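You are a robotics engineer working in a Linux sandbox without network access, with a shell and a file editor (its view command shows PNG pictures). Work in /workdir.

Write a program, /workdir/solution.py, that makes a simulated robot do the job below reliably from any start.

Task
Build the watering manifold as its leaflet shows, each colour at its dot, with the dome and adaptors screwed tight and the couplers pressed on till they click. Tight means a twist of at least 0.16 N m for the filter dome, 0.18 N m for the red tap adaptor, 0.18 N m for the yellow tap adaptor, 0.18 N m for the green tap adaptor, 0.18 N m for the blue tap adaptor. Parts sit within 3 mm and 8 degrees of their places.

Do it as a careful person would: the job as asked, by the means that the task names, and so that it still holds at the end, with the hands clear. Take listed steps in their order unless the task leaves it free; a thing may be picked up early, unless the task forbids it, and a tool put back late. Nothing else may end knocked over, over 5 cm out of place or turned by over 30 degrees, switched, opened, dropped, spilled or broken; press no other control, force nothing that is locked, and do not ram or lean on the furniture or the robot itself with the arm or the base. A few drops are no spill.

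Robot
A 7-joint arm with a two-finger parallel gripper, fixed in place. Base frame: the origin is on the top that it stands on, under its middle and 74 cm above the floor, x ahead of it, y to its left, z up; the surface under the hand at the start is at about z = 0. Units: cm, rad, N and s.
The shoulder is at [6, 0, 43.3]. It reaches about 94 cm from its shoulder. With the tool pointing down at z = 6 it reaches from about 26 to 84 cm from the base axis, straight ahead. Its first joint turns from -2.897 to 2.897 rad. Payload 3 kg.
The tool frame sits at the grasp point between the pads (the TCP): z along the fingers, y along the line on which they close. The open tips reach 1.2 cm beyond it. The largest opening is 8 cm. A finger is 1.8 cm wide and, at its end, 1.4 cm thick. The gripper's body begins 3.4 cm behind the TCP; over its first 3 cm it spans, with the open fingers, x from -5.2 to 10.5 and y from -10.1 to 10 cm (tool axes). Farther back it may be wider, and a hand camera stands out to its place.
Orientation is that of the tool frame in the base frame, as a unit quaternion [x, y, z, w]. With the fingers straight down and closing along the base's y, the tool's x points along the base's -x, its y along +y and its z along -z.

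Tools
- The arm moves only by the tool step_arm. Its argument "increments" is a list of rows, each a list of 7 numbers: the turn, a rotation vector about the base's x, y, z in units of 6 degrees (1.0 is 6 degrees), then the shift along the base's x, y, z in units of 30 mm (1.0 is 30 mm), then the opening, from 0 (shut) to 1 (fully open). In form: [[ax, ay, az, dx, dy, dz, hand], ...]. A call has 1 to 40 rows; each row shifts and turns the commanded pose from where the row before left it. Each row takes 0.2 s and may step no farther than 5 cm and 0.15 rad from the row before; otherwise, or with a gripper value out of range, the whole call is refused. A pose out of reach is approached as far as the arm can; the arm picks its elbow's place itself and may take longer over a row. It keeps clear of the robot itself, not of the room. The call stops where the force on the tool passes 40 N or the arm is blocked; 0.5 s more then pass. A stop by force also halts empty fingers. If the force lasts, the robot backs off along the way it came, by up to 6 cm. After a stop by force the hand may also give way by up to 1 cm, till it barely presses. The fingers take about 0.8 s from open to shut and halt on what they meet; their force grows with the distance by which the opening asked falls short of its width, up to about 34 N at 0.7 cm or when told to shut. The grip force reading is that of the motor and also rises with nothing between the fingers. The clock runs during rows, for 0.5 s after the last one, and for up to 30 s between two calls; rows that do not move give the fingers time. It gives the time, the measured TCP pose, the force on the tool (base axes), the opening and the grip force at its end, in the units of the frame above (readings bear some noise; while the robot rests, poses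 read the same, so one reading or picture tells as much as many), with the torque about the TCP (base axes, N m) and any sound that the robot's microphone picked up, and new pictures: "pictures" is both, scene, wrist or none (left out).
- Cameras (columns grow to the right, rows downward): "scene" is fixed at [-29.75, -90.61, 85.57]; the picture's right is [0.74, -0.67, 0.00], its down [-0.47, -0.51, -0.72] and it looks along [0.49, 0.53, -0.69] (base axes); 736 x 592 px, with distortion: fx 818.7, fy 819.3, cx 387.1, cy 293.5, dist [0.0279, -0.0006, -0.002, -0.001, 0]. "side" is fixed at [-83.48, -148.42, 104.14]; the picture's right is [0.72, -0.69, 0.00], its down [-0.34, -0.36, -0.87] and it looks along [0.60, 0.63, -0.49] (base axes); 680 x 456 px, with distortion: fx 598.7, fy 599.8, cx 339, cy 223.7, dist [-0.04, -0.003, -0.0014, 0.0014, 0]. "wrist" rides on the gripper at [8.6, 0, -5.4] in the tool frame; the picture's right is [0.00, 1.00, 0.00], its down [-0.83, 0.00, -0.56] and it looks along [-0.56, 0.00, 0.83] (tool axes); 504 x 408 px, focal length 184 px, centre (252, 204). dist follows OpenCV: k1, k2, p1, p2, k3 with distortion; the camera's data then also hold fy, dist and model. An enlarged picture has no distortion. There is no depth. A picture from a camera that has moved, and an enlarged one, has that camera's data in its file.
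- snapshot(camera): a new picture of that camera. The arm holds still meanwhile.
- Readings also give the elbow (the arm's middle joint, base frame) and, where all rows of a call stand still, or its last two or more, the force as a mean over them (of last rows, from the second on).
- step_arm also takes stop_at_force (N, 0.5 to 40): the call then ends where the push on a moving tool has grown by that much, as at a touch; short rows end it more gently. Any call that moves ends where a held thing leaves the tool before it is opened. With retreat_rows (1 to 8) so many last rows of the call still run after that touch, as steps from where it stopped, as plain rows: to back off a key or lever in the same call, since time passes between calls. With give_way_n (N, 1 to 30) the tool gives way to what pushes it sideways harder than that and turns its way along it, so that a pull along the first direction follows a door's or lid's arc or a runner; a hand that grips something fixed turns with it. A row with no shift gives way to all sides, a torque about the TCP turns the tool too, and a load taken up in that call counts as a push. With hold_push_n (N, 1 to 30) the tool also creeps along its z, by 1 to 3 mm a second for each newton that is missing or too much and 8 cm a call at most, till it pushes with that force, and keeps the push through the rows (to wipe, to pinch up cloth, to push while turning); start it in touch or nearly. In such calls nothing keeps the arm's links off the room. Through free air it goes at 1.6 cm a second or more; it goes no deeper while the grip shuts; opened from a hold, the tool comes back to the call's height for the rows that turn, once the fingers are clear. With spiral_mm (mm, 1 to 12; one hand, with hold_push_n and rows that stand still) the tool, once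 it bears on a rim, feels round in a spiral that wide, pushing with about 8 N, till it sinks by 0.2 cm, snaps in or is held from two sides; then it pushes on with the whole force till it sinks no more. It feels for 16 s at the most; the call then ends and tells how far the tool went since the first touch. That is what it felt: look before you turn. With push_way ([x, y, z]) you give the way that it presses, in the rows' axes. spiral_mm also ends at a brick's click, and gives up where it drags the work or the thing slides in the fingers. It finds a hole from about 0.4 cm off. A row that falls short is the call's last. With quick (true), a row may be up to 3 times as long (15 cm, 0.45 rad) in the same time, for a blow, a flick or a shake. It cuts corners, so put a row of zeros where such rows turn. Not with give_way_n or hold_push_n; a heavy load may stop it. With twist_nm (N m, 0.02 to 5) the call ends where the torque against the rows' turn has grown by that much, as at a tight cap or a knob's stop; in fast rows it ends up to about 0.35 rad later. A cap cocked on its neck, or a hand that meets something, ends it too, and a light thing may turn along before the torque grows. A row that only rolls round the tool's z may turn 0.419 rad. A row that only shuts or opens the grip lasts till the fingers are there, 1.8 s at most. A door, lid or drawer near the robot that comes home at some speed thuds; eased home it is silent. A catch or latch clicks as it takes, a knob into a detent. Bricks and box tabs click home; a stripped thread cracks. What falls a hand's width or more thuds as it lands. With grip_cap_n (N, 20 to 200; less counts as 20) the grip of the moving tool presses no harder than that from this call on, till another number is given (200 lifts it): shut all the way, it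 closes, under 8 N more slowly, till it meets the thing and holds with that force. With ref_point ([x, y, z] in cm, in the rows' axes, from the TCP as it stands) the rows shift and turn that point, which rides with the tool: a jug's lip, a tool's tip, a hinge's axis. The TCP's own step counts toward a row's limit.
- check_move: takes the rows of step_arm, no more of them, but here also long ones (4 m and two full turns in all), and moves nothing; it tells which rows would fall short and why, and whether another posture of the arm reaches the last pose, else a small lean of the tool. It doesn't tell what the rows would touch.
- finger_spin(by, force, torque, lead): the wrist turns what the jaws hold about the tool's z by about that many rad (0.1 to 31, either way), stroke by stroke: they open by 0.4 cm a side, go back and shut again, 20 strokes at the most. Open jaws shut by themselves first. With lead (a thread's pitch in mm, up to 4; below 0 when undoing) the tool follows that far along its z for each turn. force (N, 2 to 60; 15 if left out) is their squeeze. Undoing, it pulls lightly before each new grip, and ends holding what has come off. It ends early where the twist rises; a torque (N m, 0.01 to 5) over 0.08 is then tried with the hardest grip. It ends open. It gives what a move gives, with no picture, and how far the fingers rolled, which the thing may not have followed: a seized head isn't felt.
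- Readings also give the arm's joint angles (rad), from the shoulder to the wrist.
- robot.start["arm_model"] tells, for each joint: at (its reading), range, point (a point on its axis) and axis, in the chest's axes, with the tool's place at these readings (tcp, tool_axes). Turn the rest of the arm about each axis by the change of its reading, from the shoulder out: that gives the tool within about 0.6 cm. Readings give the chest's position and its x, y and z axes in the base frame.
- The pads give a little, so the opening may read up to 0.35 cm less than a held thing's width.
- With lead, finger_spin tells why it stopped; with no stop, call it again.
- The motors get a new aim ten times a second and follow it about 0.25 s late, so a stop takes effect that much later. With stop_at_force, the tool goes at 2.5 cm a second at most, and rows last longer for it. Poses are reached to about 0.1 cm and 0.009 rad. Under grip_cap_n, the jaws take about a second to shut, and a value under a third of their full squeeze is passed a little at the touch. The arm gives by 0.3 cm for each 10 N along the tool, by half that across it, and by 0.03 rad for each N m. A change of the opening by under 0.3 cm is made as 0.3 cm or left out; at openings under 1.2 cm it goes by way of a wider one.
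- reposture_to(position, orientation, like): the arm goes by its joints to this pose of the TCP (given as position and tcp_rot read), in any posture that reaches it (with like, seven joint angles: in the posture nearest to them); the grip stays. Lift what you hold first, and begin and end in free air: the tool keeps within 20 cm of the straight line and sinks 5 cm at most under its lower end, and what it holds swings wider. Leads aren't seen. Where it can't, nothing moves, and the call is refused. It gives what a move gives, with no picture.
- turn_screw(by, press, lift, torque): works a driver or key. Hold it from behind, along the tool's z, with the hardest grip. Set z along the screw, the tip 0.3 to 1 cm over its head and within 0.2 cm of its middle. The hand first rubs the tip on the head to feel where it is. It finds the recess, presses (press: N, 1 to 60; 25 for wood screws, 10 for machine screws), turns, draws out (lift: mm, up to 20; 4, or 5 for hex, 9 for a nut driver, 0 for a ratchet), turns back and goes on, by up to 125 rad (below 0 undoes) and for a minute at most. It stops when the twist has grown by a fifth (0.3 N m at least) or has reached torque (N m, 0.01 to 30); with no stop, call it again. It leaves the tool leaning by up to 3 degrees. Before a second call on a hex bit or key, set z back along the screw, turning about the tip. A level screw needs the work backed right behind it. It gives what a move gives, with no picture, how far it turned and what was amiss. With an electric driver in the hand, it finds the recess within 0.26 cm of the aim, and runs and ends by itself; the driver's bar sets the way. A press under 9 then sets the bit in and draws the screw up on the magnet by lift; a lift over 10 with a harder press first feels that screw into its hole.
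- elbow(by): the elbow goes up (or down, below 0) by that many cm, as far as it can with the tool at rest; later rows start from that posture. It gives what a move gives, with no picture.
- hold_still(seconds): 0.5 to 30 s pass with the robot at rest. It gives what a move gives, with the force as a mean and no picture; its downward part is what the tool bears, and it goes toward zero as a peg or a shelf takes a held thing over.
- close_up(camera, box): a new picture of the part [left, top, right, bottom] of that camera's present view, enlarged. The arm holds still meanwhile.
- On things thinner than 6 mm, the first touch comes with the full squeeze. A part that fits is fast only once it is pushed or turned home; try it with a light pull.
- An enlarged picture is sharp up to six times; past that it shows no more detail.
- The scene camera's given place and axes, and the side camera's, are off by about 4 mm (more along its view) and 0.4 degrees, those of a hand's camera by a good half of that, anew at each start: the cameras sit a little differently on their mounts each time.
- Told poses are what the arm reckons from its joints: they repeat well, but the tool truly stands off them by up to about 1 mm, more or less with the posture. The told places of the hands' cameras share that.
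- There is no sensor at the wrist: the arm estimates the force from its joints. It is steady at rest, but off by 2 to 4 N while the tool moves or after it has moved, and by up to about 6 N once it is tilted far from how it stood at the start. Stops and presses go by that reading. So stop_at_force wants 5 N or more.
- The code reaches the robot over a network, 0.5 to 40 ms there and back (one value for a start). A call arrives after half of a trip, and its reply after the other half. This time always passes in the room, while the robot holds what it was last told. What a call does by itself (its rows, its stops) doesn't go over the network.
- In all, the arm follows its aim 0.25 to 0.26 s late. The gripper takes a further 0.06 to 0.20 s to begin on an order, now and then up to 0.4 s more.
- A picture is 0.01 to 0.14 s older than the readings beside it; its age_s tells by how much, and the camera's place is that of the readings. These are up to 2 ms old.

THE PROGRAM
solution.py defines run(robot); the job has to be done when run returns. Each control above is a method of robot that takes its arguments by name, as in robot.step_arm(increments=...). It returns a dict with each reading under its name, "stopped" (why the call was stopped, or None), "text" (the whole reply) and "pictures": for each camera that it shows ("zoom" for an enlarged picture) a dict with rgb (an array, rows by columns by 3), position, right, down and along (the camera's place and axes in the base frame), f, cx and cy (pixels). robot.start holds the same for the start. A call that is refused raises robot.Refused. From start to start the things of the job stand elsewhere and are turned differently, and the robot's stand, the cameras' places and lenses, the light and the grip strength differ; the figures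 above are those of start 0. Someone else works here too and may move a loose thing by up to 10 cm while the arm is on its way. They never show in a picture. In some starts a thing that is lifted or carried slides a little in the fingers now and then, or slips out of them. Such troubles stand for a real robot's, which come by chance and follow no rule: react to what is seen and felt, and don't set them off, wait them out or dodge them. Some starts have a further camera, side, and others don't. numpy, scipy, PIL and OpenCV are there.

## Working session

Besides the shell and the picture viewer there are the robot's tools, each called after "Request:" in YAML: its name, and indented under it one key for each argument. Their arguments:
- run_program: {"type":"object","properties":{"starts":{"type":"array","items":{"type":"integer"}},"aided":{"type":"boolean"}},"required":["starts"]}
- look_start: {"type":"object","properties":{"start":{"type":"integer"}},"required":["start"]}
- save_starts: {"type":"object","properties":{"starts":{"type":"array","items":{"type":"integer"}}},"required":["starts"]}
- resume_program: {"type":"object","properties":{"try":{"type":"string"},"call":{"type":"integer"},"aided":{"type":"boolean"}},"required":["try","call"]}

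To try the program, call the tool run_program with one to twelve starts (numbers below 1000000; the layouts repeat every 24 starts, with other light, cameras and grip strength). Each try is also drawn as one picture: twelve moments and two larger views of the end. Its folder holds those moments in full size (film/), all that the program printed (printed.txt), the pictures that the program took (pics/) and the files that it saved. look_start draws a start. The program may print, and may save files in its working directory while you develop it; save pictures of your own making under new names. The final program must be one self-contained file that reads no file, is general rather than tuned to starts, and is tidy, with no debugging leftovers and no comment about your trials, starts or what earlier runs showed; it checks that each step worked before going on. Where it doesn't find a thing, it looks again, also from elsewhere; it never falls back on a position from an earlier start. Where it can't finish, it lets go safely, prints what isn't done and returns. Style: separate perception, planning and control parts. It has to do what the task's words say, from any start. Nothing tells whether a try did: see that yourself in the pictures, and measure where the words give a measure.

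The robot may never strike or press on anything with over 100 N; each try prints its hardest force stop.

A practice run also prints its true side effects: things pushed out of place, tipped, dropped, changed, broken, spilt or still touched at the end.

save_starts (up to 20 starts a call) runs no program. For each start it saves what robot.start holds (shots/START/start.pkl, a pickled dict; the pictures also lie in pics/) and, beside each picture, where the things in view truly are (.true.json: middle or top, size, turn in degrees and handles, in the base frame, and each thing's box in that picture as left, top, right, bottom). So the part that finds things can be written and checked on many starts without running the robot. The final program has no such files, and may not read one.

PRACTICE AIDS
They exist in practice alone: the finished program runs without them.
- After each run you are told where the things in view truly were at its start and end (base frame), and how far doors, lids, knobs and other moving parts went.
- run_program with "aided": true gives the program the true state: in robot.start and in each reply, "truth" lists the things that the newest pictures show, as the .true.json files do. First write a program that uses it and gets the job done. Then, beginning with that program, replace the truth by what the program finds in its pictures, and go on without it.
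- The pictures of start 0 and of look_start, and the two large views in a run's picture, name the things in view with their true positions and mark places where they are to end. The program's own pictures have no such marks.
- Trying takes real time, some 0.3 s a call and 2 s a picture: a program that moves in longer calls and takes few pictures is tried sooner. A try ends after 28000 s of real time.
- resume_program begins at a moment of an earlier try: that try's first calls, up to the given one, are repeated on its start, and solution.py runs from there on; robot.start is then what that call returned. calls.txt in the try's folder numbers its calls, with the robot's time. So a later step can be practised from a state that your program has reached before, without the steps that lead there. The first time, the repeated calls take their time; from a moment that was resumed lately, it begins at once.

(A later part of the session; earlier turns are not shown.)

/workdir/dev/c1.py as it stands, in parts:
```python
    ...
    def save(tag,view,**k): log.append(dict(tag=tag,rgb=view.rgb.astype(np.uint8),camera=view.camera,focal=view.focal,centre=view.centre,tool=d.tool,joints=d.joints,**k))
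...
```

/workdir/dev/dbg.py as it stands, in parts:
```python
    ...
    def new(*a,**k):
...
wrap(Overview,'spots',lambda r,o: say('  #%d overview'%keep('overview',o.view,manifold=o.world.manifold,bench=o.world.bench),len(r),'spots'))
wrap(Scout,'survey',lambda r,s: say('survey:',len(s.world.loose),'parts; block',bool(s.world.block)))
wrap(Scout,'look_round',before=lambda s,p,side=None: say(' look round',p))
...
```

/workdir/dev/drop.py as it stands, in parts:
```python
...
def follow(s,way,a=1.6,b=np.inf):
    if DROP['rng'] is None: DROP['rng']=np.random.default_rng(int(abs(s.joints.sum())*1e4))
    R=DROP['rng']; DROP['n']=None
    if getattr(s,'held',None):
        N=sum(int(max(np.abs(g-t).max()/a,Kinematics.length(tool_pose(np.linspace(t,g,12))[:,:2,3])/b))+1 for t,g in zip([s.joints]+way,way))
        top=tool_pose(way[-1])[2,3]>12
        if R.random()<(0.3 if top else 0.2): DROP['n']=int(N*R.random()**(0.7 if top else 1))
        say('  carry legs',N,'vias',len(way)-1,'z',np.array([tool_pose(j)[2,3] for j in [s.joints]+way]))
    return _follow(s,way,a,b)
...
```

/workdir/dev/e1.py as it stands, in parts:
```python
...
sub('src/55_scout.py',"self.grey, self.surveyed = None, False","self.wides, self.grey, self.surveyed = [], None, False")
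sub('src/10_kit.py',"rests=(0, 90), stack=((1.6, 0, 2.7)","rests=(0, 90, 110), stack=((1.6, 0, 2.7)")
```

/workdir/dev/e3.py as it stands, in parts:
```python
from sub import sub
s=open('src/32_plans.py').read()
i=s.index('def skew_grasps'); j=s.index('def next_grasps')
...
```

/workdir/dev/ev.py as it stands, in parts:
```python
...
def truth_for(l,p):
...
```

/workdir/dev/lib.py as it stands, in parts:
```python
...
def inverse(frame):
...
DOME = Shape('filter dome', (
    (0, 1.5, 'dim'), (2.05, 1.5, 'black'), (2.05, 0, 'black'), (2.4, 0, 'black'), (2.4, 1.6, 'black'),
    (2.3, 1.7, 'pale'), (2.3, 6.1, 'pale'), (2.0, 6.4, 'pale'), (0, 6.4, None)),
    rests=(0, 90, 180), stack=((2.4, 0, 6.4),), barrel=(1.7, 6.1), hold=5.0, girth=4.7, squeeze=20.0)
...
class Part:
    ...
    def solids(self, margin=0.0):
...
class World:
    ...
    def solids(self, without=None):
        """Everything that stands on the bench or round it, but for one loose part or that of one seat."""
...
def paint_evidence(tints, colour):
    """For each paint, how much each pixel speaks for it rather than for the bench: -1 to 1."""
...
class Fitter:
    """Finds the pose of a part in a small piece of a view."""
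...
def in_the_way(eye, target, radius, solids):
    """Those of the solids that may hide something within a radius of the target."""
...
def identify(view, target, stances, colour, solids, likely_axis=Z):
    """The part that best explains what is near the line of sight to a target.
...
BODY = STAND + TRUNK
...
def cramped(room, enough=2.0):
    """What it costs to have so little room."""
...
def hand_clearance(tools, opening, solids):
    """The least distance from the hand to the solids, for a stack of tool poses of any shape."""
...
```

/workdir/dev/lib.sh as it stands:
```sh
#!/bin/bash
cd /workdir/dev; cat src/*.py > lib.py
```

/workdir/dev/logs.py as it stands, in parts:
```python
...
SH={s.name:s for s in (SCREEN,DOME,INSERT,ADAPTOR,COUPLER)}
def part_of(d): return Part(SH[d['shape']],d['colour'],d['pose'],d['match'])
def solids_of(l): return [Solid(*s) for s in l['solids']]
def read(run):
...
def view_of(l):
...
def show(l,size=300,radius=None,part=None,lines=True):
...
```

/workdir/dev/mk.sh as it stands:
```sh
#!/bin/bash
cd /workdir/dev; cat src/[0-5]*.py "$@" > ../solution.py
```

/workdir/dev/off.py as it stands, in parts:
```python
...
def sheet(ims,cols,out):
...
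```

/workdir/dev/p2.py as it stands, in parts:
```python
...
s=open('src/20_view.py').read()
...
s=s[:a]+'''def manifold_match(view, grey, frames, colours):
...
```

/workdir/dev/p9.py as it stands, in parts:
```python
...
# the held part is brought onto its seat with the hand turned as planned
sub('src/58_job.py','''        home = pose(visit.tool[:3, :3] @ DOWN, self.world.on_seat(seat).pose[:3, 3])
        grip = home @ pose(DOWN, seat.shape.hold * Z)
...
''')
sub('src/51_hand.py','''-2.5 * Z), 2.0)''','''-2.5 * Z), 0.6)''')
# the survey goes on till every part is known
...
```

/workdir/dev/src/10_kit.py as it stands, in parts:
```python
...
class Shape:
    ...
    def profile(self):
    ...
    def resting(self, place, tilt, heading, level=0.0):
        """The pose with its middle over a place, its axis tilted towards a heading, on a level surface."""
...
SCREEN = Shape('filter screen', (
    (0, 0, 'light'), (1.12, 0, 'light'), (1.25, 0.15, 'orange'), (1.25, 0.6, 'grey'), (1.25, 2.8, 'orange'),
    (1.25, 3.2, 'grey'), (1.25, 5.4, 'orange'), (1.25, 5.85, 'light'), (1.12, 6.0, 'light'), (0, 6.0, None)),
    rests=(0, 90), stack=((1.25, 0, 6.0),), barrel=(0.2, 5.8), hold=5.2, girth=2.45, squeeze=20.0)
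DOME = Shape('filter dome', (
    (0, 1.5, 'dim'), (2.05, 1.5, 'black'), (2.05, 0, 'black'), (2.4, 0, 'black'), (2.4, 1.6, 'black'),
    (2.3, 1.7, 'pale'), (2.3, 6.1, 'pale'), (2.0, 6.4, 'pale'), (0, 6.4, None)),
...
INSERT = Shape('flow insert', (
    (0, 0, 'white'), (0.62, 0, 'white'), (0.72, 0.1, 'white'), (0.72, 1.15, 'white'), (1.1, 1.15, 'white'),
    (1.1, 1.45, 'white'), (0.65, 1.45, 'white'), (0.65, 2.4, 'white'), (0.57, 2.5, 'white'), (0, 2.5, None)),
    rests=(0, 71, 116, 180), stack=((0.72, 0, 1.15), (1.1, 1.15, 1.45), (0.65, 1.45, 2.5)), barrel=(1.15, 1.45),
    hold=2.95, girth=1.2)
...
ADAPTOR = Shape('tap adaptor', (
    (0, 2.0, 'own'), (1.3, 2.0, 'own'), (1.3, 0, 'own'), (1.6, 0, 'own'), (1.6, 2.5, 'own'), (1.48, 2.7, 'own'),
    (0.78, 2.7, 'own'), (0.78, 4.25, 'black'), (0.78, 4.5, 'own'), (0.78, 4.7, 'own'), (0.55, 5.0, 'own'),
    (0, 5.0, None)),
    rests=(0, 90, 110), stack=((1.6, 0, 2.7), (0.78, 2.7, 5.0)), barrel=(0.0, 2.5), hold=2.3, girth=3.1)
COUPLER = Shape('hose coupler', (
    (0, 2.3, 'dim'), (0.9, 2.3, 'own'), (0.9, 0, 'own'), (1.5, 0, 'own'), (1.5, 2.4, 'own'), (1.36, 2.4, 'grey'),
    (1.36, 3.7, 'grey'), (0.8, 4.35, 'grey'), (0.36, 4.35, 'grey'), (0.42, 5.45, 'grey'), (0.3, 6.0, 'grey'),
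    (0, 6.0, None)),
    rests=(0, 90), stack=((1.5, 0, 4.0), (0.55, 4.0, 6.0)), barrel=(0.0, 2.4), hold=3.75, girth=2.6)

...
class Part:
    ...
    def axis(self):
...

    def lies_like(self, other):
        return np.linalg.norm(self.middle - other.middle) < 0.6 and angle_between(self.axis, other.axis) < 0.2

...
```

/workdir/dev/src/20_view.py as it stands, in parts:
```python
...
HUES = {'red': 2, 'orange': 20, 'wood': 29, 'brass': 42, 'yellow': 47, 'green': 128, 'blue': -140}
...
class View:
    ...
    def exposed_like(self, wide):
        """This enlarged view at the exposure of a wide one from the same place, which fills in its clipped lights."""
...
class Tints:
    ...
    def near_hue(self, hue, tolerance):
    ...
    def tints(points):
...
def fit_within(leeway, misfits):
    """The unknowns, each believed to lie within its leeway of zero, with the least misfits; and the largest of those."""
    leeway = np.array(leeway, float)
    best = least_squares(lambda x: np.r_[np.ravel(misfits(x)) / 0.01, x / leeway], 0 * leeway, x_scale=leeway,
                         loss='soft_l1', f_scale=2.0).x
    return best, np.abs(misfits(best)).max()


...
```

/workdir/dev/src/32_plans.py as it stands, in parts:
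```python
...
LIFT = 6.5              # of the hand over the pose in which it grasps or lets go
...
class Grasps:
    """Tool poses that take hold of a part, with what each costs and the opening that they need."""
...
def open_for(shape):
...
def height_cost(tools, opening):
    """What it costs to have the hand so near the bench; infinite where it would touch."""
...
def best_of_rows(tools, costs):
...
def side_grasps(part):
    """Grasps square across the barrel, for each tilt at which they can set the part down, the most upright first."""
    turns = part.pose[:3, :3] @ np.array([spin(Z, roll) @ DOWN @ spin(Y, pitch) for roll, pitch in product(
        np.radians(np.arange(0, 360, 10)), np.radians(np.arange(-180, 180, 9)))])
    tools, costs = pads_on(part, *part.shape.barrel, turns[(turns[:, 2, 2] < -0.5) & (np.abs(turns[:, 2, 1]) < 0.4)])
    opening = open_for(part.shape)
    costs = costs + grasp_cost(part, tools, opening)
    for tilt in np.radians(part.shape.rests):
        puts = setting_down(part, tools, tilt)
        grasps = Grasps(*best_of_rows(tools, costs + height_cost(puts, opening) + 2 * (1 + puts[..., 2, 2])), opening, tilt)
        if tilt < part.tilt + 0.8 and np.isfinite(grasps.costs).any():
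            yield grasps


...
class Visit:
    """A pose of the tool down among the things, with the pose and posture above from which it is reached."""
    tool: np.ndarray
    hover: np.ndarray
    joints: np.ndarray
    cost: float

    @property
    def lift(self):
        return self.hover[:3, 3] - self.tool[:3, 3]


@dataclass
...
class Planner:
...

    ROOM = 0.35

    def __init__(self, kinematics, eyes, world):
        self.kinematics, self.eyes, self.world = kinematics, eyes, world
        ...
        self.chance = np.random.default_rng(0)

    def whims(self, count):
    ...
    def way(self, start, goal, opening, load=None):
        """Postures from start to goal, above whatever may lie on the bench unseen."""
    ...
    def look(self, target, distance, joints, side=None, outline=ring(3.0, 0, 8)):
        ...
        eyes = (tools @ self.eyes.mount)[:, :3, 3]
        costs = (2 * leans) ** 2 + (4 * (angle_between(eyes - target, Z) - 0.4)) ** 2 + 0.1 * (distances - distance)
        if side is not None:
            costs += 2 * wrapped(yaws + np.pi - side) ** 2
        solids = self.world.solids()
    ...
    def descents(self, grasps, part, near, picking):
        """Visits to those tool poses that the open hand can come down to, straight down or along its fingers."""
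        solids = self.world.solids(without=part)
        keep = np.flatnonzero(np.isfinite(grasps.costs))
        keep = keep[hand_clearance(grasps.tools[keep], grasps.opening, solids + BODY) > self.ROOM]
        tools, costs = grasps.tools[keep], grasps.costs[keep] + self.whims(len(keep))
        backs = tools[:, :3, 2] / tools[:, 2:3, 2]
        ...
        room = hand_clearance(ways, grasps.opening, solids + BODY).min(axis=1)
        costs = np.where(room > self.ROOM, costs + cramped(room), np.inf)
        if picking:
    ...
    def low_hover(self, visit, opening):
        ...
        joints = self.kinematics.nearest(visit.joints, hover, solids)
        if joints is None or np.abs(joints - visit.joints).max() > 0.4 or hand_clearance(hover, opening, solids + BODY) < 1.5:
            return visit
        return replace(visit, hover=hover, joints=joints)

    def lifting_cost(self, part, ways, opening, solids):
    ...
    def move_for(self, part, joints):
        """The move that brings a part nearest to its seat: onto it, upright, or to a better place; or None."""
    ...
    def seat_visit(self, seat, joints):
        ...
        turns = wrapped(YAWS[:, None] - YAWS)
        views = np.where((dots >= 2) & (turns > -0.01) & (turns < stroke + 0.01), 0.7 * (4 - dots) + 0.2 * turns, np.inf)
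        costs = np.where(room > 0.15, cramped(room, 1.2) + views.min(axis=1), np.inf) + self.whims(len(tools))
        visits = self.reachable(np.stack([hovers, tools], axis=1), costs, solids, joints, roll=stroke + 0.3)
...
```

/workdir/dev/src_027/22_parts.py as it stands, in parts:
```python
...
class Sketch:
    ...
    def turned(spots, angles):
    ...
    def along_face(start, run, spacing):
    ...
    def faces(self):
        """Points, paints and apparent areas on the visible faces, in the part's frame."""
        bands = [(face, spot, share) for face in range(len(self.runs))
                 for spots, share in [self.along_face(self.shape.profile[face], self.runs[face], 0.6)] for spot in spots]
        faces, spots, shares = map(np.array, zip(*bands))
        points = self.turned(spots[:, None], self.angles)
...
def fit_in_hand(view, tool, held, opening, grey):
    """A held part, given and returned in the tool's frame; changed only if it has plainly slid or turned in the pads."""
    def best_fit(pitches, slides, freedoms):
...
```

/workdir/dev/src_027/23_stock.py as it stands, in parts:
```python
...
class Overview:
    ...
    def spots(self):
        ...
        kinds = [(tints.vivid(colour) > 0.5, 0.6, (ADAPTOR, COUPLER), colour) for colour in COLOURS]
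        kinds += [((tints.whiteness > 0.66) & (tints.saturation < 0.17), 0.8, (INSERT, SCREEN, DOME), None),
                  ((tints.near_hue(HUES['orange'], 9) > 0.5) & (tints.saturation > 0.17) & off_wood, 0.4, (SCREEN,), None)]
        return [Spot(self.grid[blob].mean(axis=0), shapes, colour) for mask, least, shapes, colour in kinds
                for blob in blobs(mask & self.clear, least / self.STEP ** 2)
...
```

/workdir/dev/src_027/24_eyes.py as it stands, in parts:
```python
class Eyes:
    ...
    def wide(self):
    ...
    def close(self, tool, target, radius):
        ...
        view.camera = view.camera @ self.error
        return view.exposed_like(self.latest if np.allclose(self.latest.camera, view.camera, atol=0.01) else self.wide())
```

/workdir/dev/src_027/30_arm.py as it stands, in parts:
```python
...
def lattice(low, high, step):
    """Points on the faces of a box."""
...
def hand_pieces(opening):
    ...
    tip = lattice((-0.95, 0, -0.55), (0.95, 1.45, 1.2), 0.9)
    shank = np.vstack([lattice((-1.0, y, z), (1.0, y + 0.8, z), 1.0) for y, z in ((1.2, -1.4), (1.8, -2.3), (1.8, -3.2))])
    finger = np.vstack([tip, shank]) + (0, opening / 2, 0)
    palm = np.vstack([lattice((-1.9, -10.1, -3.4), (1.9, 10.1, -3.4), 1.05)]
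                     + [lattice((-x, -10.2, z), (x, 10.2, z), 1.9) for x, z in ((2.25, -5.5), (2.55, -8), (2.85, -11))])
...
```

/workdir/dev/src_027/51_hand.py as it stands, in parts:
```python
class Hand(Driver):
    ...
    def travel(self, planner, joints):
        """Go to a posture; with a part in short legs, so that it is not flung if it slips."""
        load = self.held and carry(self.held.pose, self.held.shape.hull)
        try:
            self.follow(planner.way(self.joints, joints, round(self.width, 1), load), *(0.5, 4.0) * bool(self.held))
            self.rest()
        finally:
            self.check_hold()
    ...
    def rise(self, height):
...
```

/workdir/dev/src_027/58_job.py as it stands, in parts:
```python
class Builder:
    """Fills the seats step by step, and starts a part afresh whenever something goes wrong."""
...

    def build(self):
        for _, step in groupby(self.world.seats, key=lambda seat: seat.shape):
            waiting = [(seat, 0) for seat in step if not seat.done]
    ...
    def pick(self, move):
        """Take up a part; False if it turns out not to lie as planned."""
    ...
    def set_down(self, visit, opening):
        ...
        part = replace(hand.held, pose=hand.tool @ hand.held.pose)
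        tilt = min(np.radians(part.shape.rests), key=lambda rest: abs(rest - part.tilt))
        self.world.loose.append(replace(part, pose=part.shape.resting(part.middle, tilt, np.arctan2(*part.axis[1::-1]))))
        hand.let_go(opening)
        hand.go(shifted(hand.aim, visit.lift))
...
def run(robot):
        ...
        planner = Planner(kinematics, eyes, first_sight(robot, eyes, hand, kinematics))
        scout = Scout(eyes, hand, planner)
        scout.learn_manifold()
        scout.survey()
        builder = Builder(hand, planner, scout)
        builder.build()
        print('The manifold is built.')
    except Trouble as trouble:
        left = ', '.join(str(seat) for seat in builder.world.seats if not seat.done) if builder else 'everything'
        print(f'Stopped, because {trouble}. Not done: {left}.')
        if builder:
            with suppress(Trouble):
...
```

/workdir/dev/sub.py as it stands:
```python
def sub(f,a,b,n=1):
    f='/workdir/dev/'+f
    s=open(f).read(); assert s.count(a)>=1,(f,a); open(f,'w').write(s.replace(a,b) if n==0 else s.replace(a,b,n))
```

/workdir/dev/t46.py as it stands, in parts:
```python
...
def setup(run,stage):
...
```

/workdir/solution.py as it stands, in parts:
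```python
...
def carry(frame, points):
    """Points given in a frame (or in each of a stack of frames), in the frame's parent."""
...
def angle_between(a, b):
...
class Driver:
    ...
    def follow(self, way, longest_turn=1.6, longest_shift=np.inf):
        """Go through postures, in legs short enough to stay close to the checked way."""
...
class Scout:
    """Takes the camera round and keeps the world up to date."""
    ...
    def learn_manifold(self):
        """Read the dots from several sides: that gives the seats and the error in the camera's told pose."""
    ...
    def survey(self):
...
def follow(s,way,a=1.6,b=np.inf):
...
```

```bash
cd /workdir/dev; cat > e4.py <<'EOF'
from sub import sub
sub('src/32_plans.py','''    ROOM = 0.35

    def __init__''','''    def __init__''')
sub('src/32_plans.py','''        solids = self.world.solids(without=part)
        keep = np.flatnonzero(np.isfinite(grasps.costs))
        keep = keep[hand_clearance(grasps.tools[keep], grasps.opening, solids + BODY) > self.ROOM]
''','''        solids, least = self.world.solids(without=part), 0.35 if self.whim < 1 else 0.2
        keep = np.flatnonzero(np.isfinite(grasps.costs))
        for opening in (grasps.opening, round(2 * part.shape.radius, 1)):
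            keep = keep[hand_clearance(grasps.tools[keep], opening, solids + BODY) > least]
''')
sub('src/32_plans.py',"costs = np.where(room > self.ROOM, costs + cramped(room), np.inf)","costs = np.where(room > least, costs + cramped(room), np.inf)")
EOF
python e4.py; ./lib.sh; python logs.py 027_start80 35 36 37; cp m1.png m2.png;  python logs.py 027_start83 75 76 77 78; python - <<'EOF'
from PIL import Image
a,b=Image.open('/workdir/dev/m2.png'),Image.open('/workdir/dev/m1.png')
m=Image.new('RGB',(a.width+b.width,a.height)); m.paste(a,(0,0)); m.paste(b,(a.width,0)); m.save('/workdir/dev/m1.png')
EOF
grep -h "#3[3-8] " ../runs/027_start80/trace.txt | cut -c1-150;  grep -h "#7[4-9] \|#8[0-3] " ../runs/027_start83/trace.txt | cut -c1-150
```

```text
 135.2   #33 overview 5 spots
 135.2   #34 identify  dome [ 7.48 26.35  2.4 ] t90 m0.51 d32 err [-0.02 -0.15 -0.  ] tilt 90 dyaw 90
 144.2   #35 identify  dome [ 6.45 25.52  2.4 ] t90 m0.51 d12 err [-1.05 -0.98  0.  ] tilt 90 dyaw -94
 151.2   #36 identify  dome [ 7.7  26.41  2.4 ] t90 m0.77 d16 err [ 0.2  -0.09  0.  ] tilt 90 dyaw 90
 165.3   #37 identify  dome [ 7.58 26.42  2.4 ] t90 m0.73 d17 err [ 0.08 -0.08 -0.  ] tilt 90 dyaw 90
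 194.2   #38 identify  dome [-1.97 36.39  2.4 ] t90 m0.61 d16 err [ 0.03 -0.11 -0.  ] tilt 90 dyaw 90
 384.5   #74 overview 6 spots
 384.5   #75 identify  dome [39.63 36.39  2.4 ] t90 m0.53 d30 err [ 1.93 -0.01 -1.4 ] tilt 17 dyaw -57
 396.5   #76 identify  dome [37.22 36.4   2.4 ] t90 m0.53 d17 err [-0.48 -0.   -1.4 ] tilt 17 dyaw -72
 401.7   #77 identify  dome [37.89 36.54  2.4 ] t90 m0.54 d17 err [ 0.19  0.14 -1.4 ] tilt 17 dyaw -89
 406.7   #78 identify  dome [37.85 36.55  2.4 ] t90 m0.53 d17 err [ 0.15  0.15 -1.4 ] tilt 17 dyaw -89
 437.0   #79 identify  dome [34.62 45.26  2.4 ] t90 m0.68 d16 err [ 0.02 -0.04  0.  ] tilt 90 dyaw 90
 445.2   #80 identify  dome [34.6 45.2  2.4] t90 m0.74 d17 err [ 0.  -0.1 -0. ] tilt 90 dyaw 91
 472.8   #81 identify  dome [34.13 42.01  3.2 ] t0 m0.77 d16 err [ 0.03 -0.09 -0.  ] tilt 0 dyaw -0
 503.3   #82 identify yellow adaptor [29.37 29.91  1.6 ] t90 m0.84 d28 err [-0.03 -0.09  0.  ] tilt 90 dyaw -5
 503.3   #83 overview 7 spots
```

View /workdir/dev/m1.png

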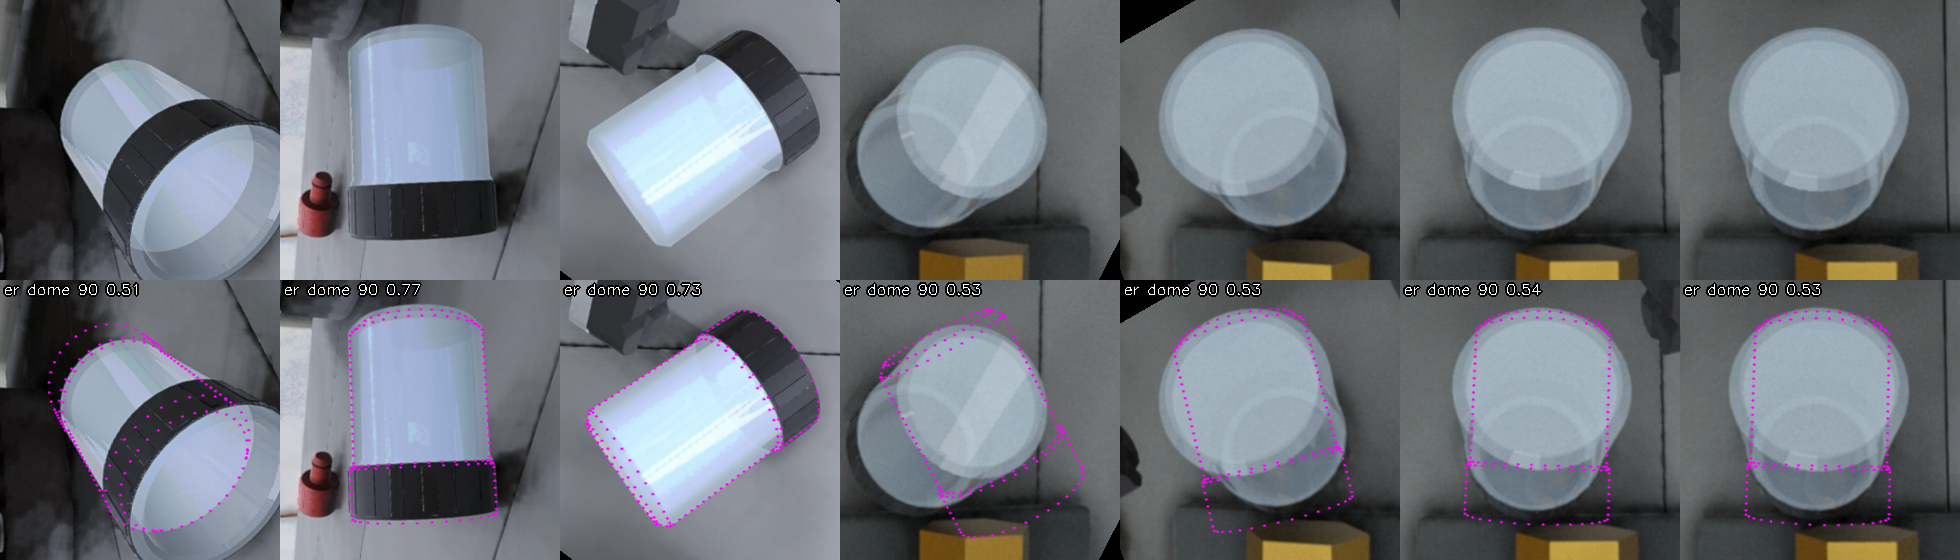

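```bash
cd /workdir/dev; cat > t49.py <<'EOF'
from ev import *
from multiprocessing import Pool
import lib
jobs=[]
for f in sorted(glob.glob('/workdir/runs/02[567]*/log.pkl')):
    for n,l in enumerate(read(f)):
        if l['tag']=='identify' and len(l.get('stances',()))<12 and 'filter dome' in l['shapes']:
            t=truth_for(l,None)
            if t and 'dome' in t['name'] and (l['part']['match']<0.66 or n%5==0): jobs.append((f.split('/')[3],n,l))
print(len(jobs))
for paints in (('dim','black','black'),('dim','dim','dim'),('pale','dim','dim')):
    DOME.outline=tuple((r,z,p) for (r,z,_),p in zip(DOME.outline[:3],paints))+DOME.outline[3:]
    with Pool(2) as P: R=P.map(one,jobs,2)
    print(paints,np.percentile([r[2] for r in R if r[0]=='good'],[0,5,25,50]))
    for r in R:
        if r[0]!='good' or r[2]<0.45: print(' ',r[0],r[3])
EOF
time OMP_NUM_THREADS=1 OPENBLAS_NUM_THREADS=1 timeout 570 python t49.py
```

```text
83
('dim', 'black', 'black') [0.41 0.45 0.55 0.63]
  wrong 025_start2 #56 filter dome tilt 0: got filter dome t0 m0.55 err 7.10 d31
  wrong 025_start2 #66 filter dome tilt 0: got filter dome t0 m0.35 err 8.99 d37
  wrong 025_start2 #125 filter dome tilt 0: got filter dome t0 m0.60 err 8.87 d36
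  wrong 025_start2 #129 filter dome tilt 0: got filter dome t0 m0.44 err 8.27 d36
  wrong 025_start2 #130 filter dome tilt 0: got filter dome t0 m0.55 err 9.32 d16
  wrong 025_start2 #131 filter dome tilt 0: got filter dome t90 m-0.01 err 7.78 d16
  wrong 025_start2 #133 filter dome tilt 0: got filter dome t90 m0.45 err 8.47 d32
  wrong 025_start7 #30 filter dome tilt 90: got filter dome t180 m0.38 err 2.50 d12
  wrong 025_start7 #33 filter dome tilt 90: got filter dome t180 m0.39 err 2.76 d12
  good 026_start31 #40 filter dome tilt 0: got filter dome t0 m0.43 err 0.14 d16
  good 026_start9 #47 filter dome tilt 0: got filter dome t0 m0.41 err 0.12 d16
  wrong 027_start77 #84 filter dome tilt 90: got flow insert t71 m0.16 err 2.99 d29
  good 027_start79 #57 filter dome tilt 0: got filter dome t0 m0.43 err 0.05 d16
  good 027_start80 #13 filter dome tilt 90: got filter dome t90 m0.44 err 0.14 d38
  wrong 027_start80 #35 filter dome tilt 90: got filter dome t90 m0.51 err 1.42 d12
  wrong 027_start83 #75 filter dome tilt 17: got filter dome t90 m0.52 err 2.38 d30
  wrong 027_start83 #76 filter dome tilt 17: got filter dome t90 m0.53 err 1.48 d17
  wrong 027_start83 #77 filter dome tilt 17: got filter dome t90 m0.54 err 1.42 d17
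  wrong 027_start83 #78 filter dome tilt 17: got filter dome t90 m0.54 err 1.41 d17
('dim', 'dim', 'dim') [0.41 0.5  0.62 0.72]
  wrong 025_start2 #56 filter dome tilt 0: got filter dome t0 m0.55 err 7.10 d31
  wrong 025_start2 #66 filter dome tilt 0: got filter dome t90 m0.38 err 10.26 d37
  wrong 025_start2 #125 filter dome tilt 0: got filter dome t0 m0.60 err 8.87 d36
  wrong 025_start2 #129 filter dome tilt 0: got filter dome t0 m0.44 err 8.27 d36
  wrong 025_start2 #130 filter dome tilt 0: got filter dome t0 m0.55 err 9.32 d16
  wrong 025_start2 #131 filter dome tilt 0: got filter dome t90 m-0.05 err 7.78 d16
  wrong 025_start2 #133 filter dome tilt 0: got filter dome t90 m0.48 err 8.48 d32
  good 026_start31 #40 filter dome tilt 0: got filter dome t0 m0.43 err 0.14 d16
  good 026_start9 #47 filter dome tilt 0: got filter dome t0 m0.41 err 0.12 d16
  wrong 027_start77 #84 filter dome tilt 90: got flow insert t71 m0.16 err 2.99 d29
  good 027_start79 #57 filter dome tilt 0: got filter dome t0 m0.43 err 0.05 d16
  wrong 027_start83 #75 filter dome tilt 17: got filter dome t90 m0.52 err 2.38 d30
  wrong 027_start83 #76 filter dome tilt 17: got filter dome t90 m0.53 err 1.48 d17
  wrong 027_start83 #77 filter dome tilt 17: got filter dome t90 m0.54 err 1.42 d17
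  wrong 027_start83 #78 filter dome tilt 17: got filter dome t90 m0.54 err 1.41 d17
('pale', 'dim', 'dim') [0.41 0.5  0.63 0.72]
  wrong 025_start2 #56 filter dome tilt 0: got filter dome t0 m0.55 err 7.10 d31
  wrong 025_start2 #66 filter dome tilt 0: got filter dome t90 m0.35 err 10.42 d37
  wrong 025_start2 #125 filter dome tilt 0: got filter dome t0 m0.60 err 8.87 d36
  wrong 025_start2 #129 filter dome tilt 0: got filter dome t0 m0.44 err 8.27 d36
  wrong 025_start2 #130 filter dome tilt 0: got filter dome t0 m0.55 err 9.32 d16
  wrong 025_start2 #131 filter dome tilt 0: got filter dome t90 m-0.05 err 7.78 d16
  wrong 025_start2 #133 filter dome tilt 0: got filter dome t90 m0.48 err 8.48 d32
  good 026_start31 #40 filter dome tilt 0: got filter dome t0 m0.43 err 0.14 d16
  good 026_start9 #47 filter dome tilt 0: got filter dome t0 m0.41 err 0.12 d16
  wrong 027_start77 #84 filter dome tilt 90: got flow insert t71 m0.16 err 2.99 d29
  good 027_start79 #57 filter dome tilt 0: got filter dome t0 m0.43 err 0.05 d16
  wrong 027_start83 #75 filter dome tilt 17: got filter dome t90 m0.52 err 2.38 d30
  wrong 027_start83 #76 filter dome tilt 17: got filter dome t90 m0.53 err 1.48 d17
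  wrong 027_start83 #77 filter dome tilt 17: got filter dome t90 m0.54 err 1.42 d17
  wrong 027_start83 #78 filter dome tilt 17: got filter dome t90 m0.54 err 1.41 d17
real	5m32.245s
user	10m27.301s
sys	0m15.117s
```

```bash
cd /workdir/dev; python - <<'EOF'
from sub import sub
sub('src/10_kit.py',"(0, 1.5, 'dim'), (2.05, 1.5, 'black'), (2.05, 0, 'black'), (2.4, 0, 'black')","(0, 1.5, 'pale'), (2.05, 1.5, 'dim'), (2.05, 0, 'dim'), (2.4, 0, 'black')")
EOF
./lib.sh; cat > t50.py <<'EOF'
from ev import *
from multiprocessing import Pool
def two(job):
    run,n,l=job; v=view_of(l); t=truth_for(l,None); sh=[SH[s] for s in l['shapes'] if s in t['name']]
    a=identify(v,l['target'],[(s,x,l['level']) for s in sh for x in s.rests],l['colour'],solids_of(l),l.get('likely',Z))
    t0=time.time()
    b=identify(v,l['target'],list(product(sh,range(0,181,15),{0.0,1.5 if t['centre'][2]>2.7 and t['tilt']>5 else 0.0})),l['colour'],solids_of(l),l.get('likely',Z))
    f=lambda p:'t%3.0f m%.2f e%.2f'%(np.degrees(p.tilt),p.match,np.linalg.norm(p.middle-t['centre']))
    return '%s #%d %s true t%.0f z%.1f | %s | %s  gain %.2f  %.0fs'%(run,n,t['name'],t['tilt'],t['centre'][2],f(a),f(b),b.match-a.match,time.time()-t0)
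jobs=[]
for f in sorted(glob.glob('/workdir/runs/02[67]*/log.pkl')):
    for n,l in enumerate(read(f)):
        if l['tag']=='identify' and len(l.get('stances',()))<12 and len(l['shapes'])==1 and 0.3<l['part']['match']<0.56:
            t=truth_for(l,None)
            if t and abs(t['tilt']-110)>3: jobs.append((f.split('/')[3],n,l))
print(len(jobs)); jobs=jobs[::max(1,len(jobs)//45)]
with Pool(2) as P:
    for r in P.imap(two,jobs): print(r)
EOF
time OMP_NUM_THREADS=1 OPENBLAS_NUM_THREADS=1 timeout 570 python t50.py
```

```text
131
real	9m30.013s
user	0m0.788s
sys	0m0.169s
```

```bash
cd /workdir/dev; pkill -f t50.py; sed -i 's/len(jobs)\/\/45/len(jobs)\/\/30/' t50.py; time OMP_NUM_THREADS=1 OPENBLAS_NUM_THREADS=1 timeout 560 python -u t50.py
```

```text
131
026_start12 #35 filter dome true t0 z3.2 | t  0 m0.52 e0.10 | t  0 m0.52 e0.10  gain 0.00  19s
026_start2 #65 green tap adaptor true t0 z2.5 | t  0 m0.50 e0.10 | t  0 m0.50 e0.10  gain 0.00  14s
026_start24 #84 yellow hose coupler true t0 z3.0 | t  0 m0.46 e0.03 | t  0 m0.46 e0.03  gain 0.00  18s
026_start24 #117 green hose coupler true t0 z3.0 | t  0 m0.48 e0.12 | t  0 m0.48 e0.12  gain 0.00  19s
026_start25 #75 red hose coupler true t0 z3.0 | t  0 m0.54 e0.01 | t  0 m0.54 e0.01  gain 0.00  18s
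026_start25 #92 green hose coupler true t90 z1.5 | t 90 m0.33 e0.04 | t 90 m0.33 e0.04  gain 0.00  17s
026_start25 #104 green hose coupler true t90 z1.5 | t 90 m0.33 e0.09 | t 90 m0.33 e0.09  gain 0.00  18s
026_start25 #116 green hose coupler true t90 z1.5 | t 90 m0.34 e0.10 | t 90 m0.34 e0.10  gain 0.00  18s
026_start25 #128 green hose coupler true t90 z1.5 | t 90 m0.33 e0.06 | t 90 m0.33 e0.06  gain 0.00  18s
026_start25 #144 green hose coupler true t90 z1.5 | t 90 m0.32 e0.05 | t 90 m0.32 e0.05  gain 0.00  18s
026_start30 #253 green hose coupler true t0 z3.0 | t  0 m0.43 e0.06 | t  0 m0.43 e0.06  gain 0.00  21s
026_start30 #302 green hose coupler true t0 z3.0 | t  0 m0.48 e0.04 | t  0 m0.48 e0.04  gain 0.00  21s
026_start30 #351 green hose coupler true t0 z3.0 | t  0 m0.49 e0.10 | t  0 m0.49 e0.10  gain 0.00  20s
026_start30 #432 green hose coupler true t0 z3.0 | t  0 m0.47 e0.08 | t  0 m0.47 e0.08  gain 0.00  21s
026_start30 #482 green hose coupler true t0 z3.0 | t  0 m0.45 e0.06 | t  0 m0.45 e0.06  gain 0.00  21s
026_start31 #80 yellow hose coupler true t90 z1.5 | t 90 m0.45 e0.16 | t 90 m0.45 e0.16  gain 0.00  18s
026_start31 #93 green hose coupler true t0 z3.0 | t  0 m0.55 e0.07 | t  0 m0.55 e0.07  gain 0.00  20s
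026_start49 #77 red hose coupler true t0 z3.0 | t  0 m0.54 e0.07 | t  0 m0.54 e0.07  gain 0.00  20s
026_start9 #51 red hose coupler true t0 z3.0 | t  0 m0.55 e0.18 | t  0 m0.55 e0.18  gain 0.00  21s
026_start9 #90 green tap adaptor true t0 z2.5 | t  0 m0.53 e0.05 | t  0 m0.53 e0.05  gain 0.00  14s
027_start72 #58 filter dome true t90 z2.4 | t 90 m0.77 e0.16 | t 90 m0.77 e0.16  gain 0.00  20s
027_start73 #162 green hose coupler true t115 z1.6 | t 90 m0.52 e0.40 | t120 m0.77 e0.21  gain 0.25  20s
027_start73 #173 green hose coupler true t117 z1.6 | t 90 m0.45 e0.11 | t120 m0.76 e0.22  gain 0.31  19s
027_start73 #181 green hose coupler true t0 z3.0 | t  0 m0.51 e0.07 | t  0 m0.51 e0.07  gain 0.00  20s
027_start75 #210 green hose coupler true t0 z3.0 | t  0 m0.53 e0.02 | t  0 m0.53 e0.02  gain 0.00  20s
027_start77 #126 red hose coupler true t0 z3.0 | t  0 m0.55 e0.10 | t  0 m0.55 e0.10  gain 0.00  20s
027_start77 #141 green hose coupler true t0 z3.0 | t  0 m0.38 e0.14 | t  0 m0.38 e0.14  gain 0.00  20s
027_start77 #154 blue hose coupler true t0 z3.0 | t  0 m0.49 e0.08 | t  0 m0.49 e0.08  gain 0.00  20s
027_start79 #75 flow insert true t117 z1.1 | t116 m0.35 e0.15 | t120 m0.29 e0.33  gain -0.06  3s
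027_start80 #116 blue hose coupler true t0 z3.0 | t  0 m0.56 e0.22 | t  0 m0.56 e0.22  gain 0.00  20s
027_start80 #246 blue hose coupler true t0 z3.0 | t  0 m0.52 e0.14 | t  0 m0.52 e0.14  gain 0.00  19s
027_start82 #98 yellow hose coupler true t0 z3.0 | t  0 m0.49 e0.06 | t  0 m0.49 e0.06  gain 0.00  20s
027_start83 #77 filter dome true t17 z3.8 | t 90 m0.54 e1.42 | t 90 m0.54 e1.42  gain 0.00  39s
real	6m1.868s
user	11m15.533s
sys	0m13.925s
```

```bash
cd /workdir/dev; python - <<'EOF'
from sub import sub
sub('src/10_kit.py',"rests=(0, 90), stack=((1.5, 0, 4.0)","rests=(0, 90, 115), stack=((1.5, 0, 4.0)")
EOF
./lib.sh; cat > t51.py <<'EOF'
from ev import *
ims=[];ims2=[];ims3=[]
for run,n in (('026_start25',92),('027_start77',141),('026_start30',253),('026_start24',84),('026_start31',80),('027_start79',75)):
    l=read(run)[n]; p=part_of(l['part']); v=view_of(l)
    ims.append(show(l,280,lines=False)); ims2.append(show(l,280))
    f=Fitter(v,p.middle,p.shape.length*.75,140/(p.shape.length*.75),None,in_the_way(v.eye,p.middle,6,solids_of(l)))
    ev=paint_evidence(f.tints,p.colour); ims3.append((np.dstack([ev[0],ev[6],ev[3]])*127+128).astype(np.uint8))
    print(run,f.grey,p.match)
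sheet(ims+ims2+ims3,6,'m1.png')
EOF
python t51.py
```

```text
026_start25 [151.31 169.21 176.05] 0.3367853411352295
027_start77 [162.05 162.28 160.54] 0.37879652394280844
026_start30 [141.31 144.19 146.56] 0.4334632804387056
026_start24 [142.96 138.06 131.48] 0.4584221298848512
026_start31 [154.53 160.66 163.03] 0.4577293061733876
027_start79 [168.9  163.75 154.02] 0.34539153060573735
```

View /workdir/dev/m1.png

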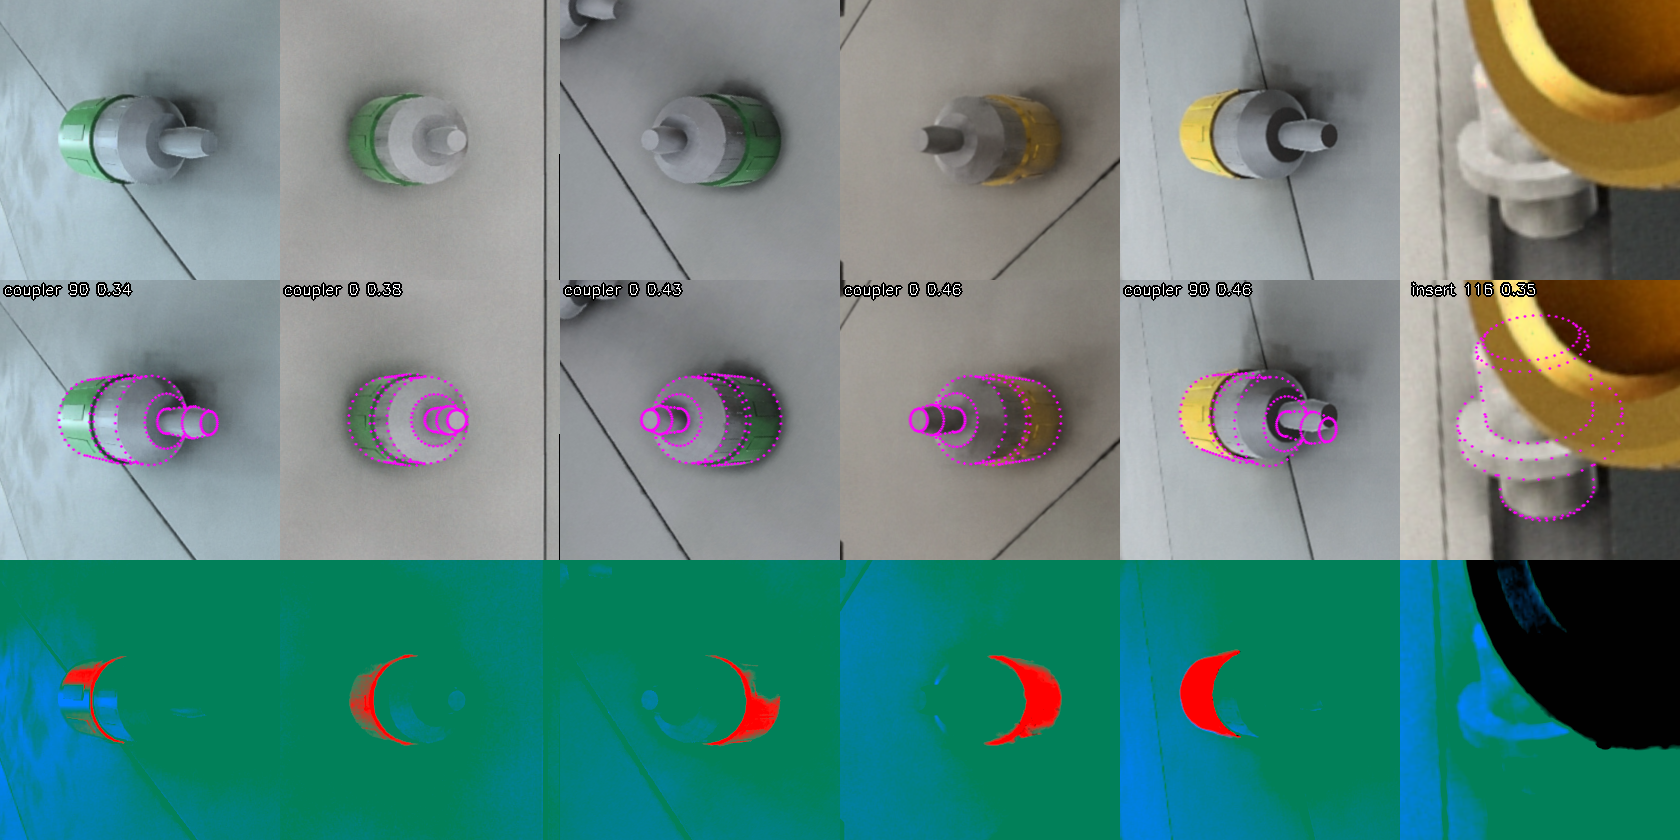

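```bash
cd /workdir/dev; cat > e5.py <<'EOF'
from sub import sub
sub('src/32_plans.py','''        costs = (2 * leans) ** 2 + (4 * (angle_between(eyes - target, Z) - 0.4)) ** 2 + 0.1 * (distances - distance)
''','''        costs = (2 * leans) ** 2 + (4 * (angle_between(eyes - target, Z) - 0.4)) ** 2 + 0.1 * (distances - distance)
        costs += self.whims(len(costs)) / 2
''')
sub('src/58_job.py','''    def build(self):
''','''    def prepare(self):
        """Learn where everything is; by other ways if the arm is stopped or something cannot be made out."""
        for step in (self.scout.learn_manifold, self.scout.learn_bench, self.scout.survey):
            for self.planner.whim in (0.0, 2.0):
                with suppress(Trouble):
                    step()
                    break
                self.hand.rise(self.hand.tool[2, 3] + LIFT)
            else:
                step()

    def build(self):
'''.replace('''            for self.planner.whim in (0.0, 2.0):
                with suppress(Trouble):
                    step()
                    break
                self.hand.rise(self.hand.tool[2, 3] + LIFT)
            else:
                step()
''','''            for troubles in range(3):
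                self.planner.whim = 2.0 * troubles
                try:
                    step()
                    break
                except Trouble:
                    if troubles == 2:
                        raise
                    self.hand.rise(self.hand.tool[2, 3] + LIFT)
'''))
sub('src/58_job.py','''        scout = Scout(eyes, hand, planner)
        scout.learn_manifold()
        scout.survey()
        builder = Builder(hand, planner, scout)
        builder.build()
''','''        builder = Builder(hand, planner, Scout(eyes, hand, planner))
        builder.prepare()
        builder.build()
''')
sub('src/58_job.py','''        left = ', '.join(str(seat) for seat in builder.world.seats if not seat.done) if builder else 'everything'
        print(f'Stopped, because {trouble}. Not done: {left}.')
''','''        left = [str(seat) for seat in builder.world.seats if not seat.done] if builder else []
        print(f'Stopped, because {trouble}. Not done: {", ".join(left) or "everything"}.')
''')
sub('src/51_hand.py','''        load = self.held and carry(self.held.pose, self.held.shape.hull)
        try:
            self.follow(planner.way(self.joints, joints, round(self.width, 1), load), *(0.5, 4.0) * bool(self.held))
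''','''        load = self.held and carry(self.held.pose, self.held.shape.hull)
        longest_turn, longest_shift = (0.5, 4.0) if self.held else (1.6, np.inf)
        try:
            self.follow(planner.way(self.joints, joints, round(self.width, 1), load), longest_turn, longest_shift)
''')
EOF
python e5.py; ./mk.sh; awk 'length>120 {print FILENAME": "FNR": "length}' src/*.py; cat > unused.py <<'EOF'
import ast,collections,sys
src=open('/workdir/solution.py').read(); T=ast.parse(src)
uses=collections.Counter()
for n in ast.walk(T):
    if isinstance(n,ast.Name) and isinstance(n.ctx,ast.Load): uses[n.id]+=1
    if isinstance(n,ast.Attribute) and isinstance(n.ctx,ast.Load): uses[n.attr]+=1
for n in ast.walk(T):
    if isinstance(n,(ast.FunctionDef,ast.ClassDef)) and not uses[n.name] and not n.name.startswith('__'): print('unused def',n.name)
    if isinstance(n,ast.Name) and isinstance(n.ctx,ast.Store) and not uses[n.id] and n.id!='_': print('unused name',n.id,n.lineno)
    if isinstance(n,ast.Attribute) and isinstance(n.ctx,ast.Store) and not uses[n.attr]: print('unused attr',n.attr,n.lineno)
    if isinstance(n,(ast.Import,ast.ImportFrom)):
        for a in n.names:
            if not uses[(a.asname or a.name)]: print('unused import',a.name)
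    if isinstance(n,ast.FunctionDef):
        loads={m.id for m in ast.walk(n) if isinstance(m,ast.Name) and isinstance(m.ctx,ast.Load)}
        for a in n.args.args:
            if a.arg not in loads and a.arg not in('self','cls'): print('unused arg',n.name,a.arg)
        for m in ast.walk(n):
            if isinstance(m,ast.Name) and isinstance(m.ctx,ast.Store) and m.id not in loads and m.id!='_': print('unused local',n.name,m.id)
EOF
python unused.py
```

```text
src/20_view.py: 231: 121
src/22_parts.py: 79: 121
src/22_parts.py: 256: 121
src/23_stock.py: 73: 123
src/24_eyes.py: 37: 121
src/30_arm.py: 86: 122
src/32_plans.py: 91: 124
src/32_plans.py: 228: 126
src/32_plans.py: 308: 121
src/58_job.py: 128: 121
```

```bash
cd /workdir/dev; cat > e6.py <<'EOF'
from sub import sub
sub('src/20_view.py','''"""The unknowns, each believed to lie within its leeway of zero, with the least misfits; and the largest of those."""''','''"""The unknowns, each thought to be within its leeway of zero, with the least misfits; and the largest misfit."""''')
sub('src/22_parts.py','''        bands = [(face, spot, share) for face in range(len(self.runs))
                 for spots, share in [self.along_face(self.shape.profile[face], self.runs[face], 0.6)] for spot in spots]
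''','''        strips = [self.along_face(start, run, 0.6) for start, run in zip(self.shape.profile, self.runs)]
        bands = [(face, spot, share) for face, (spots, share) in enumerate(strips) for spot in spots]
''')
sub('src/22_parts.py','''"""A held part, given and returned in the tool's frame; changed only if it has plainly slid or turned in the pads."""''','''"""A held part, given and returned in the tool's frame; changed only if it has plainly slid or turned."""''')
sub('src/23_stock.py','''        kinds += [((tints.whiteness > 0.66) & (tints.saturation < 0.17), 0.8, (INSERT, SCREEN, DOME), None),
                  ((tints.near_hue(HUES['orange'], 9) > 0.5) & (tints.saturation > 0.17) & off_wood, 0.4, (SCREEN,), None)]
''','''        white = (tints.whiteness > 0.66) & (tints.saturation < 0.17)
        orange = (tints.near_hue(HUES['orange'], 9) > 0.5) & (tints.saturation > 0.17) & off_wood
        kinds += [(white, 0.8, (INSERT, SCREEN, DOME), None), (orange, 0.4, (SCREEN,), None)]
''')
sub('src/24_eyes.py','''        return view.exposed_like(self.latest if np.allclose(self.latest.camera, view.camera, atol=0.01) else self.wide())
''','''        same_place = np.allclose(self.latest.camera, view.camera, atol=0.01)
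        return view.exposed_like(self.latest if same_place else self.wide())
''')
sub('src/30_arm.py','''    shank = np.vstack([lattice((-1.0, y, z), (1.0, y + 0.8, z), 1.0) for y, z in ((1.2, -1.4), (1.8, -2.3), (1.8, -3.2))])
    finger = np.vstack([tip, shank]) + (0, opening / 2, 0)
''','''    shank = [lattice((-1.0, y, z), (1.0, y + 0.8, z), 1.0) for y, z in ((1.2, -1.4), (1.8, -2.3), (1.8, -3.2))]
    finger = np.vstack([tip, *shank]) + (0, opening / 2, 0)
''')
sub('src/32_plans.py','''        grasps = Grasps(*best_of_rows(tools, costs + height_cost(puts, opening) + 2 * (1 + puts[..., 2, 2])), opening, tilt)
''','''        totals = costs + height_cost(puts, opening) + 2 * (1 + puts[..., 2, 2])
        grasps = Grasps(*best_of_rows(tools, totals), opening, tilt)
''')
sub('src/32_plans.py','''        if joints is None or np.abs(joints - visit.joints).max() > 0.4 or hand_clearance(hover, opening, solids + BODY) < 1.5:
            return visit
        return replace(visit, hover=hover, joints=joints)
''','''        near = joints is not None and np.abs(joints - visit.joints).max() < 0.4
        roomy = hand_clearance(hover, opening, solids + BODY) > 1.5
        return replace(visit, hover=hover, joints=joints) if near and roomy else visit
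''')
sub('src/32_plans.py','''        views = np.where((dots >= 2) & (turns > -0.01) & (turns < stroke + 0.01), 0.7 * (4 - dots) + 0.2 * turns, np.inf)
''','''        usable = (dots >= 2) & (turns > -0.01) & (turns < stroke + 0.01)
        views = np.where(usable, 0.7 * (4 - dots) + 0.2 * turns, np.inf)
''')
sub('src/58_job.py','''        tilt = min(np.radians(part.shape.rests), key=lambda rest: abs(rest - part.tilt))
        self.world.loose.append(replace(part, pose=part.shape.resting(part.middle, tilt, np.arctan2(*part.axis[1::-1]))))
''','''        heading = np.arctan2(part.axis[1], part.axis[0])
        self.world.loose.append(replace(part, pose=part.shape.resting(part.middle, part.nearest_rest, heading)))
''')
sub('src/58_job.py','''            tilt = min(np.radians(part.shape.rests), key=lambda rest: abs(rest - part.tilt))
            grasps = Grasps(hand.tool[None], np.zeros(1), open_for(part.shape), tilt)
''','''            grasps = Grasps(hand.tool[None], np.zeros(1), open_for(part.shape), part.nearest_rest)
''')
sub('src/10_kit.py','''    def lies_like(self, other):''','''    @property
    def nearest_rest(self):
        return min(np.radians(self.shape.rests), key=lambda rest: abs(rest - self.tilt))

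    def lies_like(self, other):''')
EOF
python e6.py; ./mk.sh; awk 'length>120 {print FILENAME": "FNR": "length}' src/*.py; python unused.py; ./lib.sh; cat > t52.py <<'EOF'
from t46 import *
P,J=setup('027_start83',6); w=P.world
for shape in (ADAPTOR,COUPLER):
  for t in shape.rests:
    p=carry(w.bench,(0,-25,0)); part=Part(shape,'red',shape.resting(p,np.radians(t),1.0)); w.loose=[part]
    t0=time.time(); m=P.move_for(part,J)
    after=None
    if m.place: after=replace(part,pose=m.place.tool@inverse(m.pick.tool)@part.pose)
    print(shape.name,t,'z',m.pick.tool[:3,2],'%.1f'%m.pick.cost,after and np.degrees(after.tilt).round(),'%.1fs'%(time.time()-t0))
EOF
OMP_NUM_THREADS=1 python t52.py
```

```text
tap adaptor 0 z [ 0.  0. -1.] 2.1 None 0.1s
tap adaptor 90 z [-0.32 -0.49 -0.81] 4.5 0.0 1.1s
tap adaptor 110 z [-0.47 -0.42 -0.77] 3.0 90.0 1.4s
hose coupler 0 z [ 0.  0. -1.] 2.1 None 0.1s
hose coupler 90 z [-0.32 -0.49 -0.81] 5.3 0.0 1.1s
hose coupler 115 z [-0.44 -0.37 -0.82] 2.4 90.0 1.5s
```

```bash
cd /workdir/dev; sed -i 's/(0.3 if top else 0.2)/(0.22 if top else 0.1)/' drop.py; sed -i "s/^wrap(Scout,'survey'/wrap(Scout,'learn_bench',lambda r,s: say('  bench',s.world.bench[:2,3],'%.1f'%np.degrees(yaw_of(s.world.bench)),[(np.array(t['centre'][:2])-carry(s.world.bench,(0,9.5,0))[:2],t['yaw']) for t in NOW['truth'] if t['name']=='leaflet']))\nwrap(Scout,'survey'/" dbg.py; ./mk.sh dbg.py drop.py; python -c "import ast;ast.parse(open('/workdir/solution.py').read())"
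```

```text
(no output)
```

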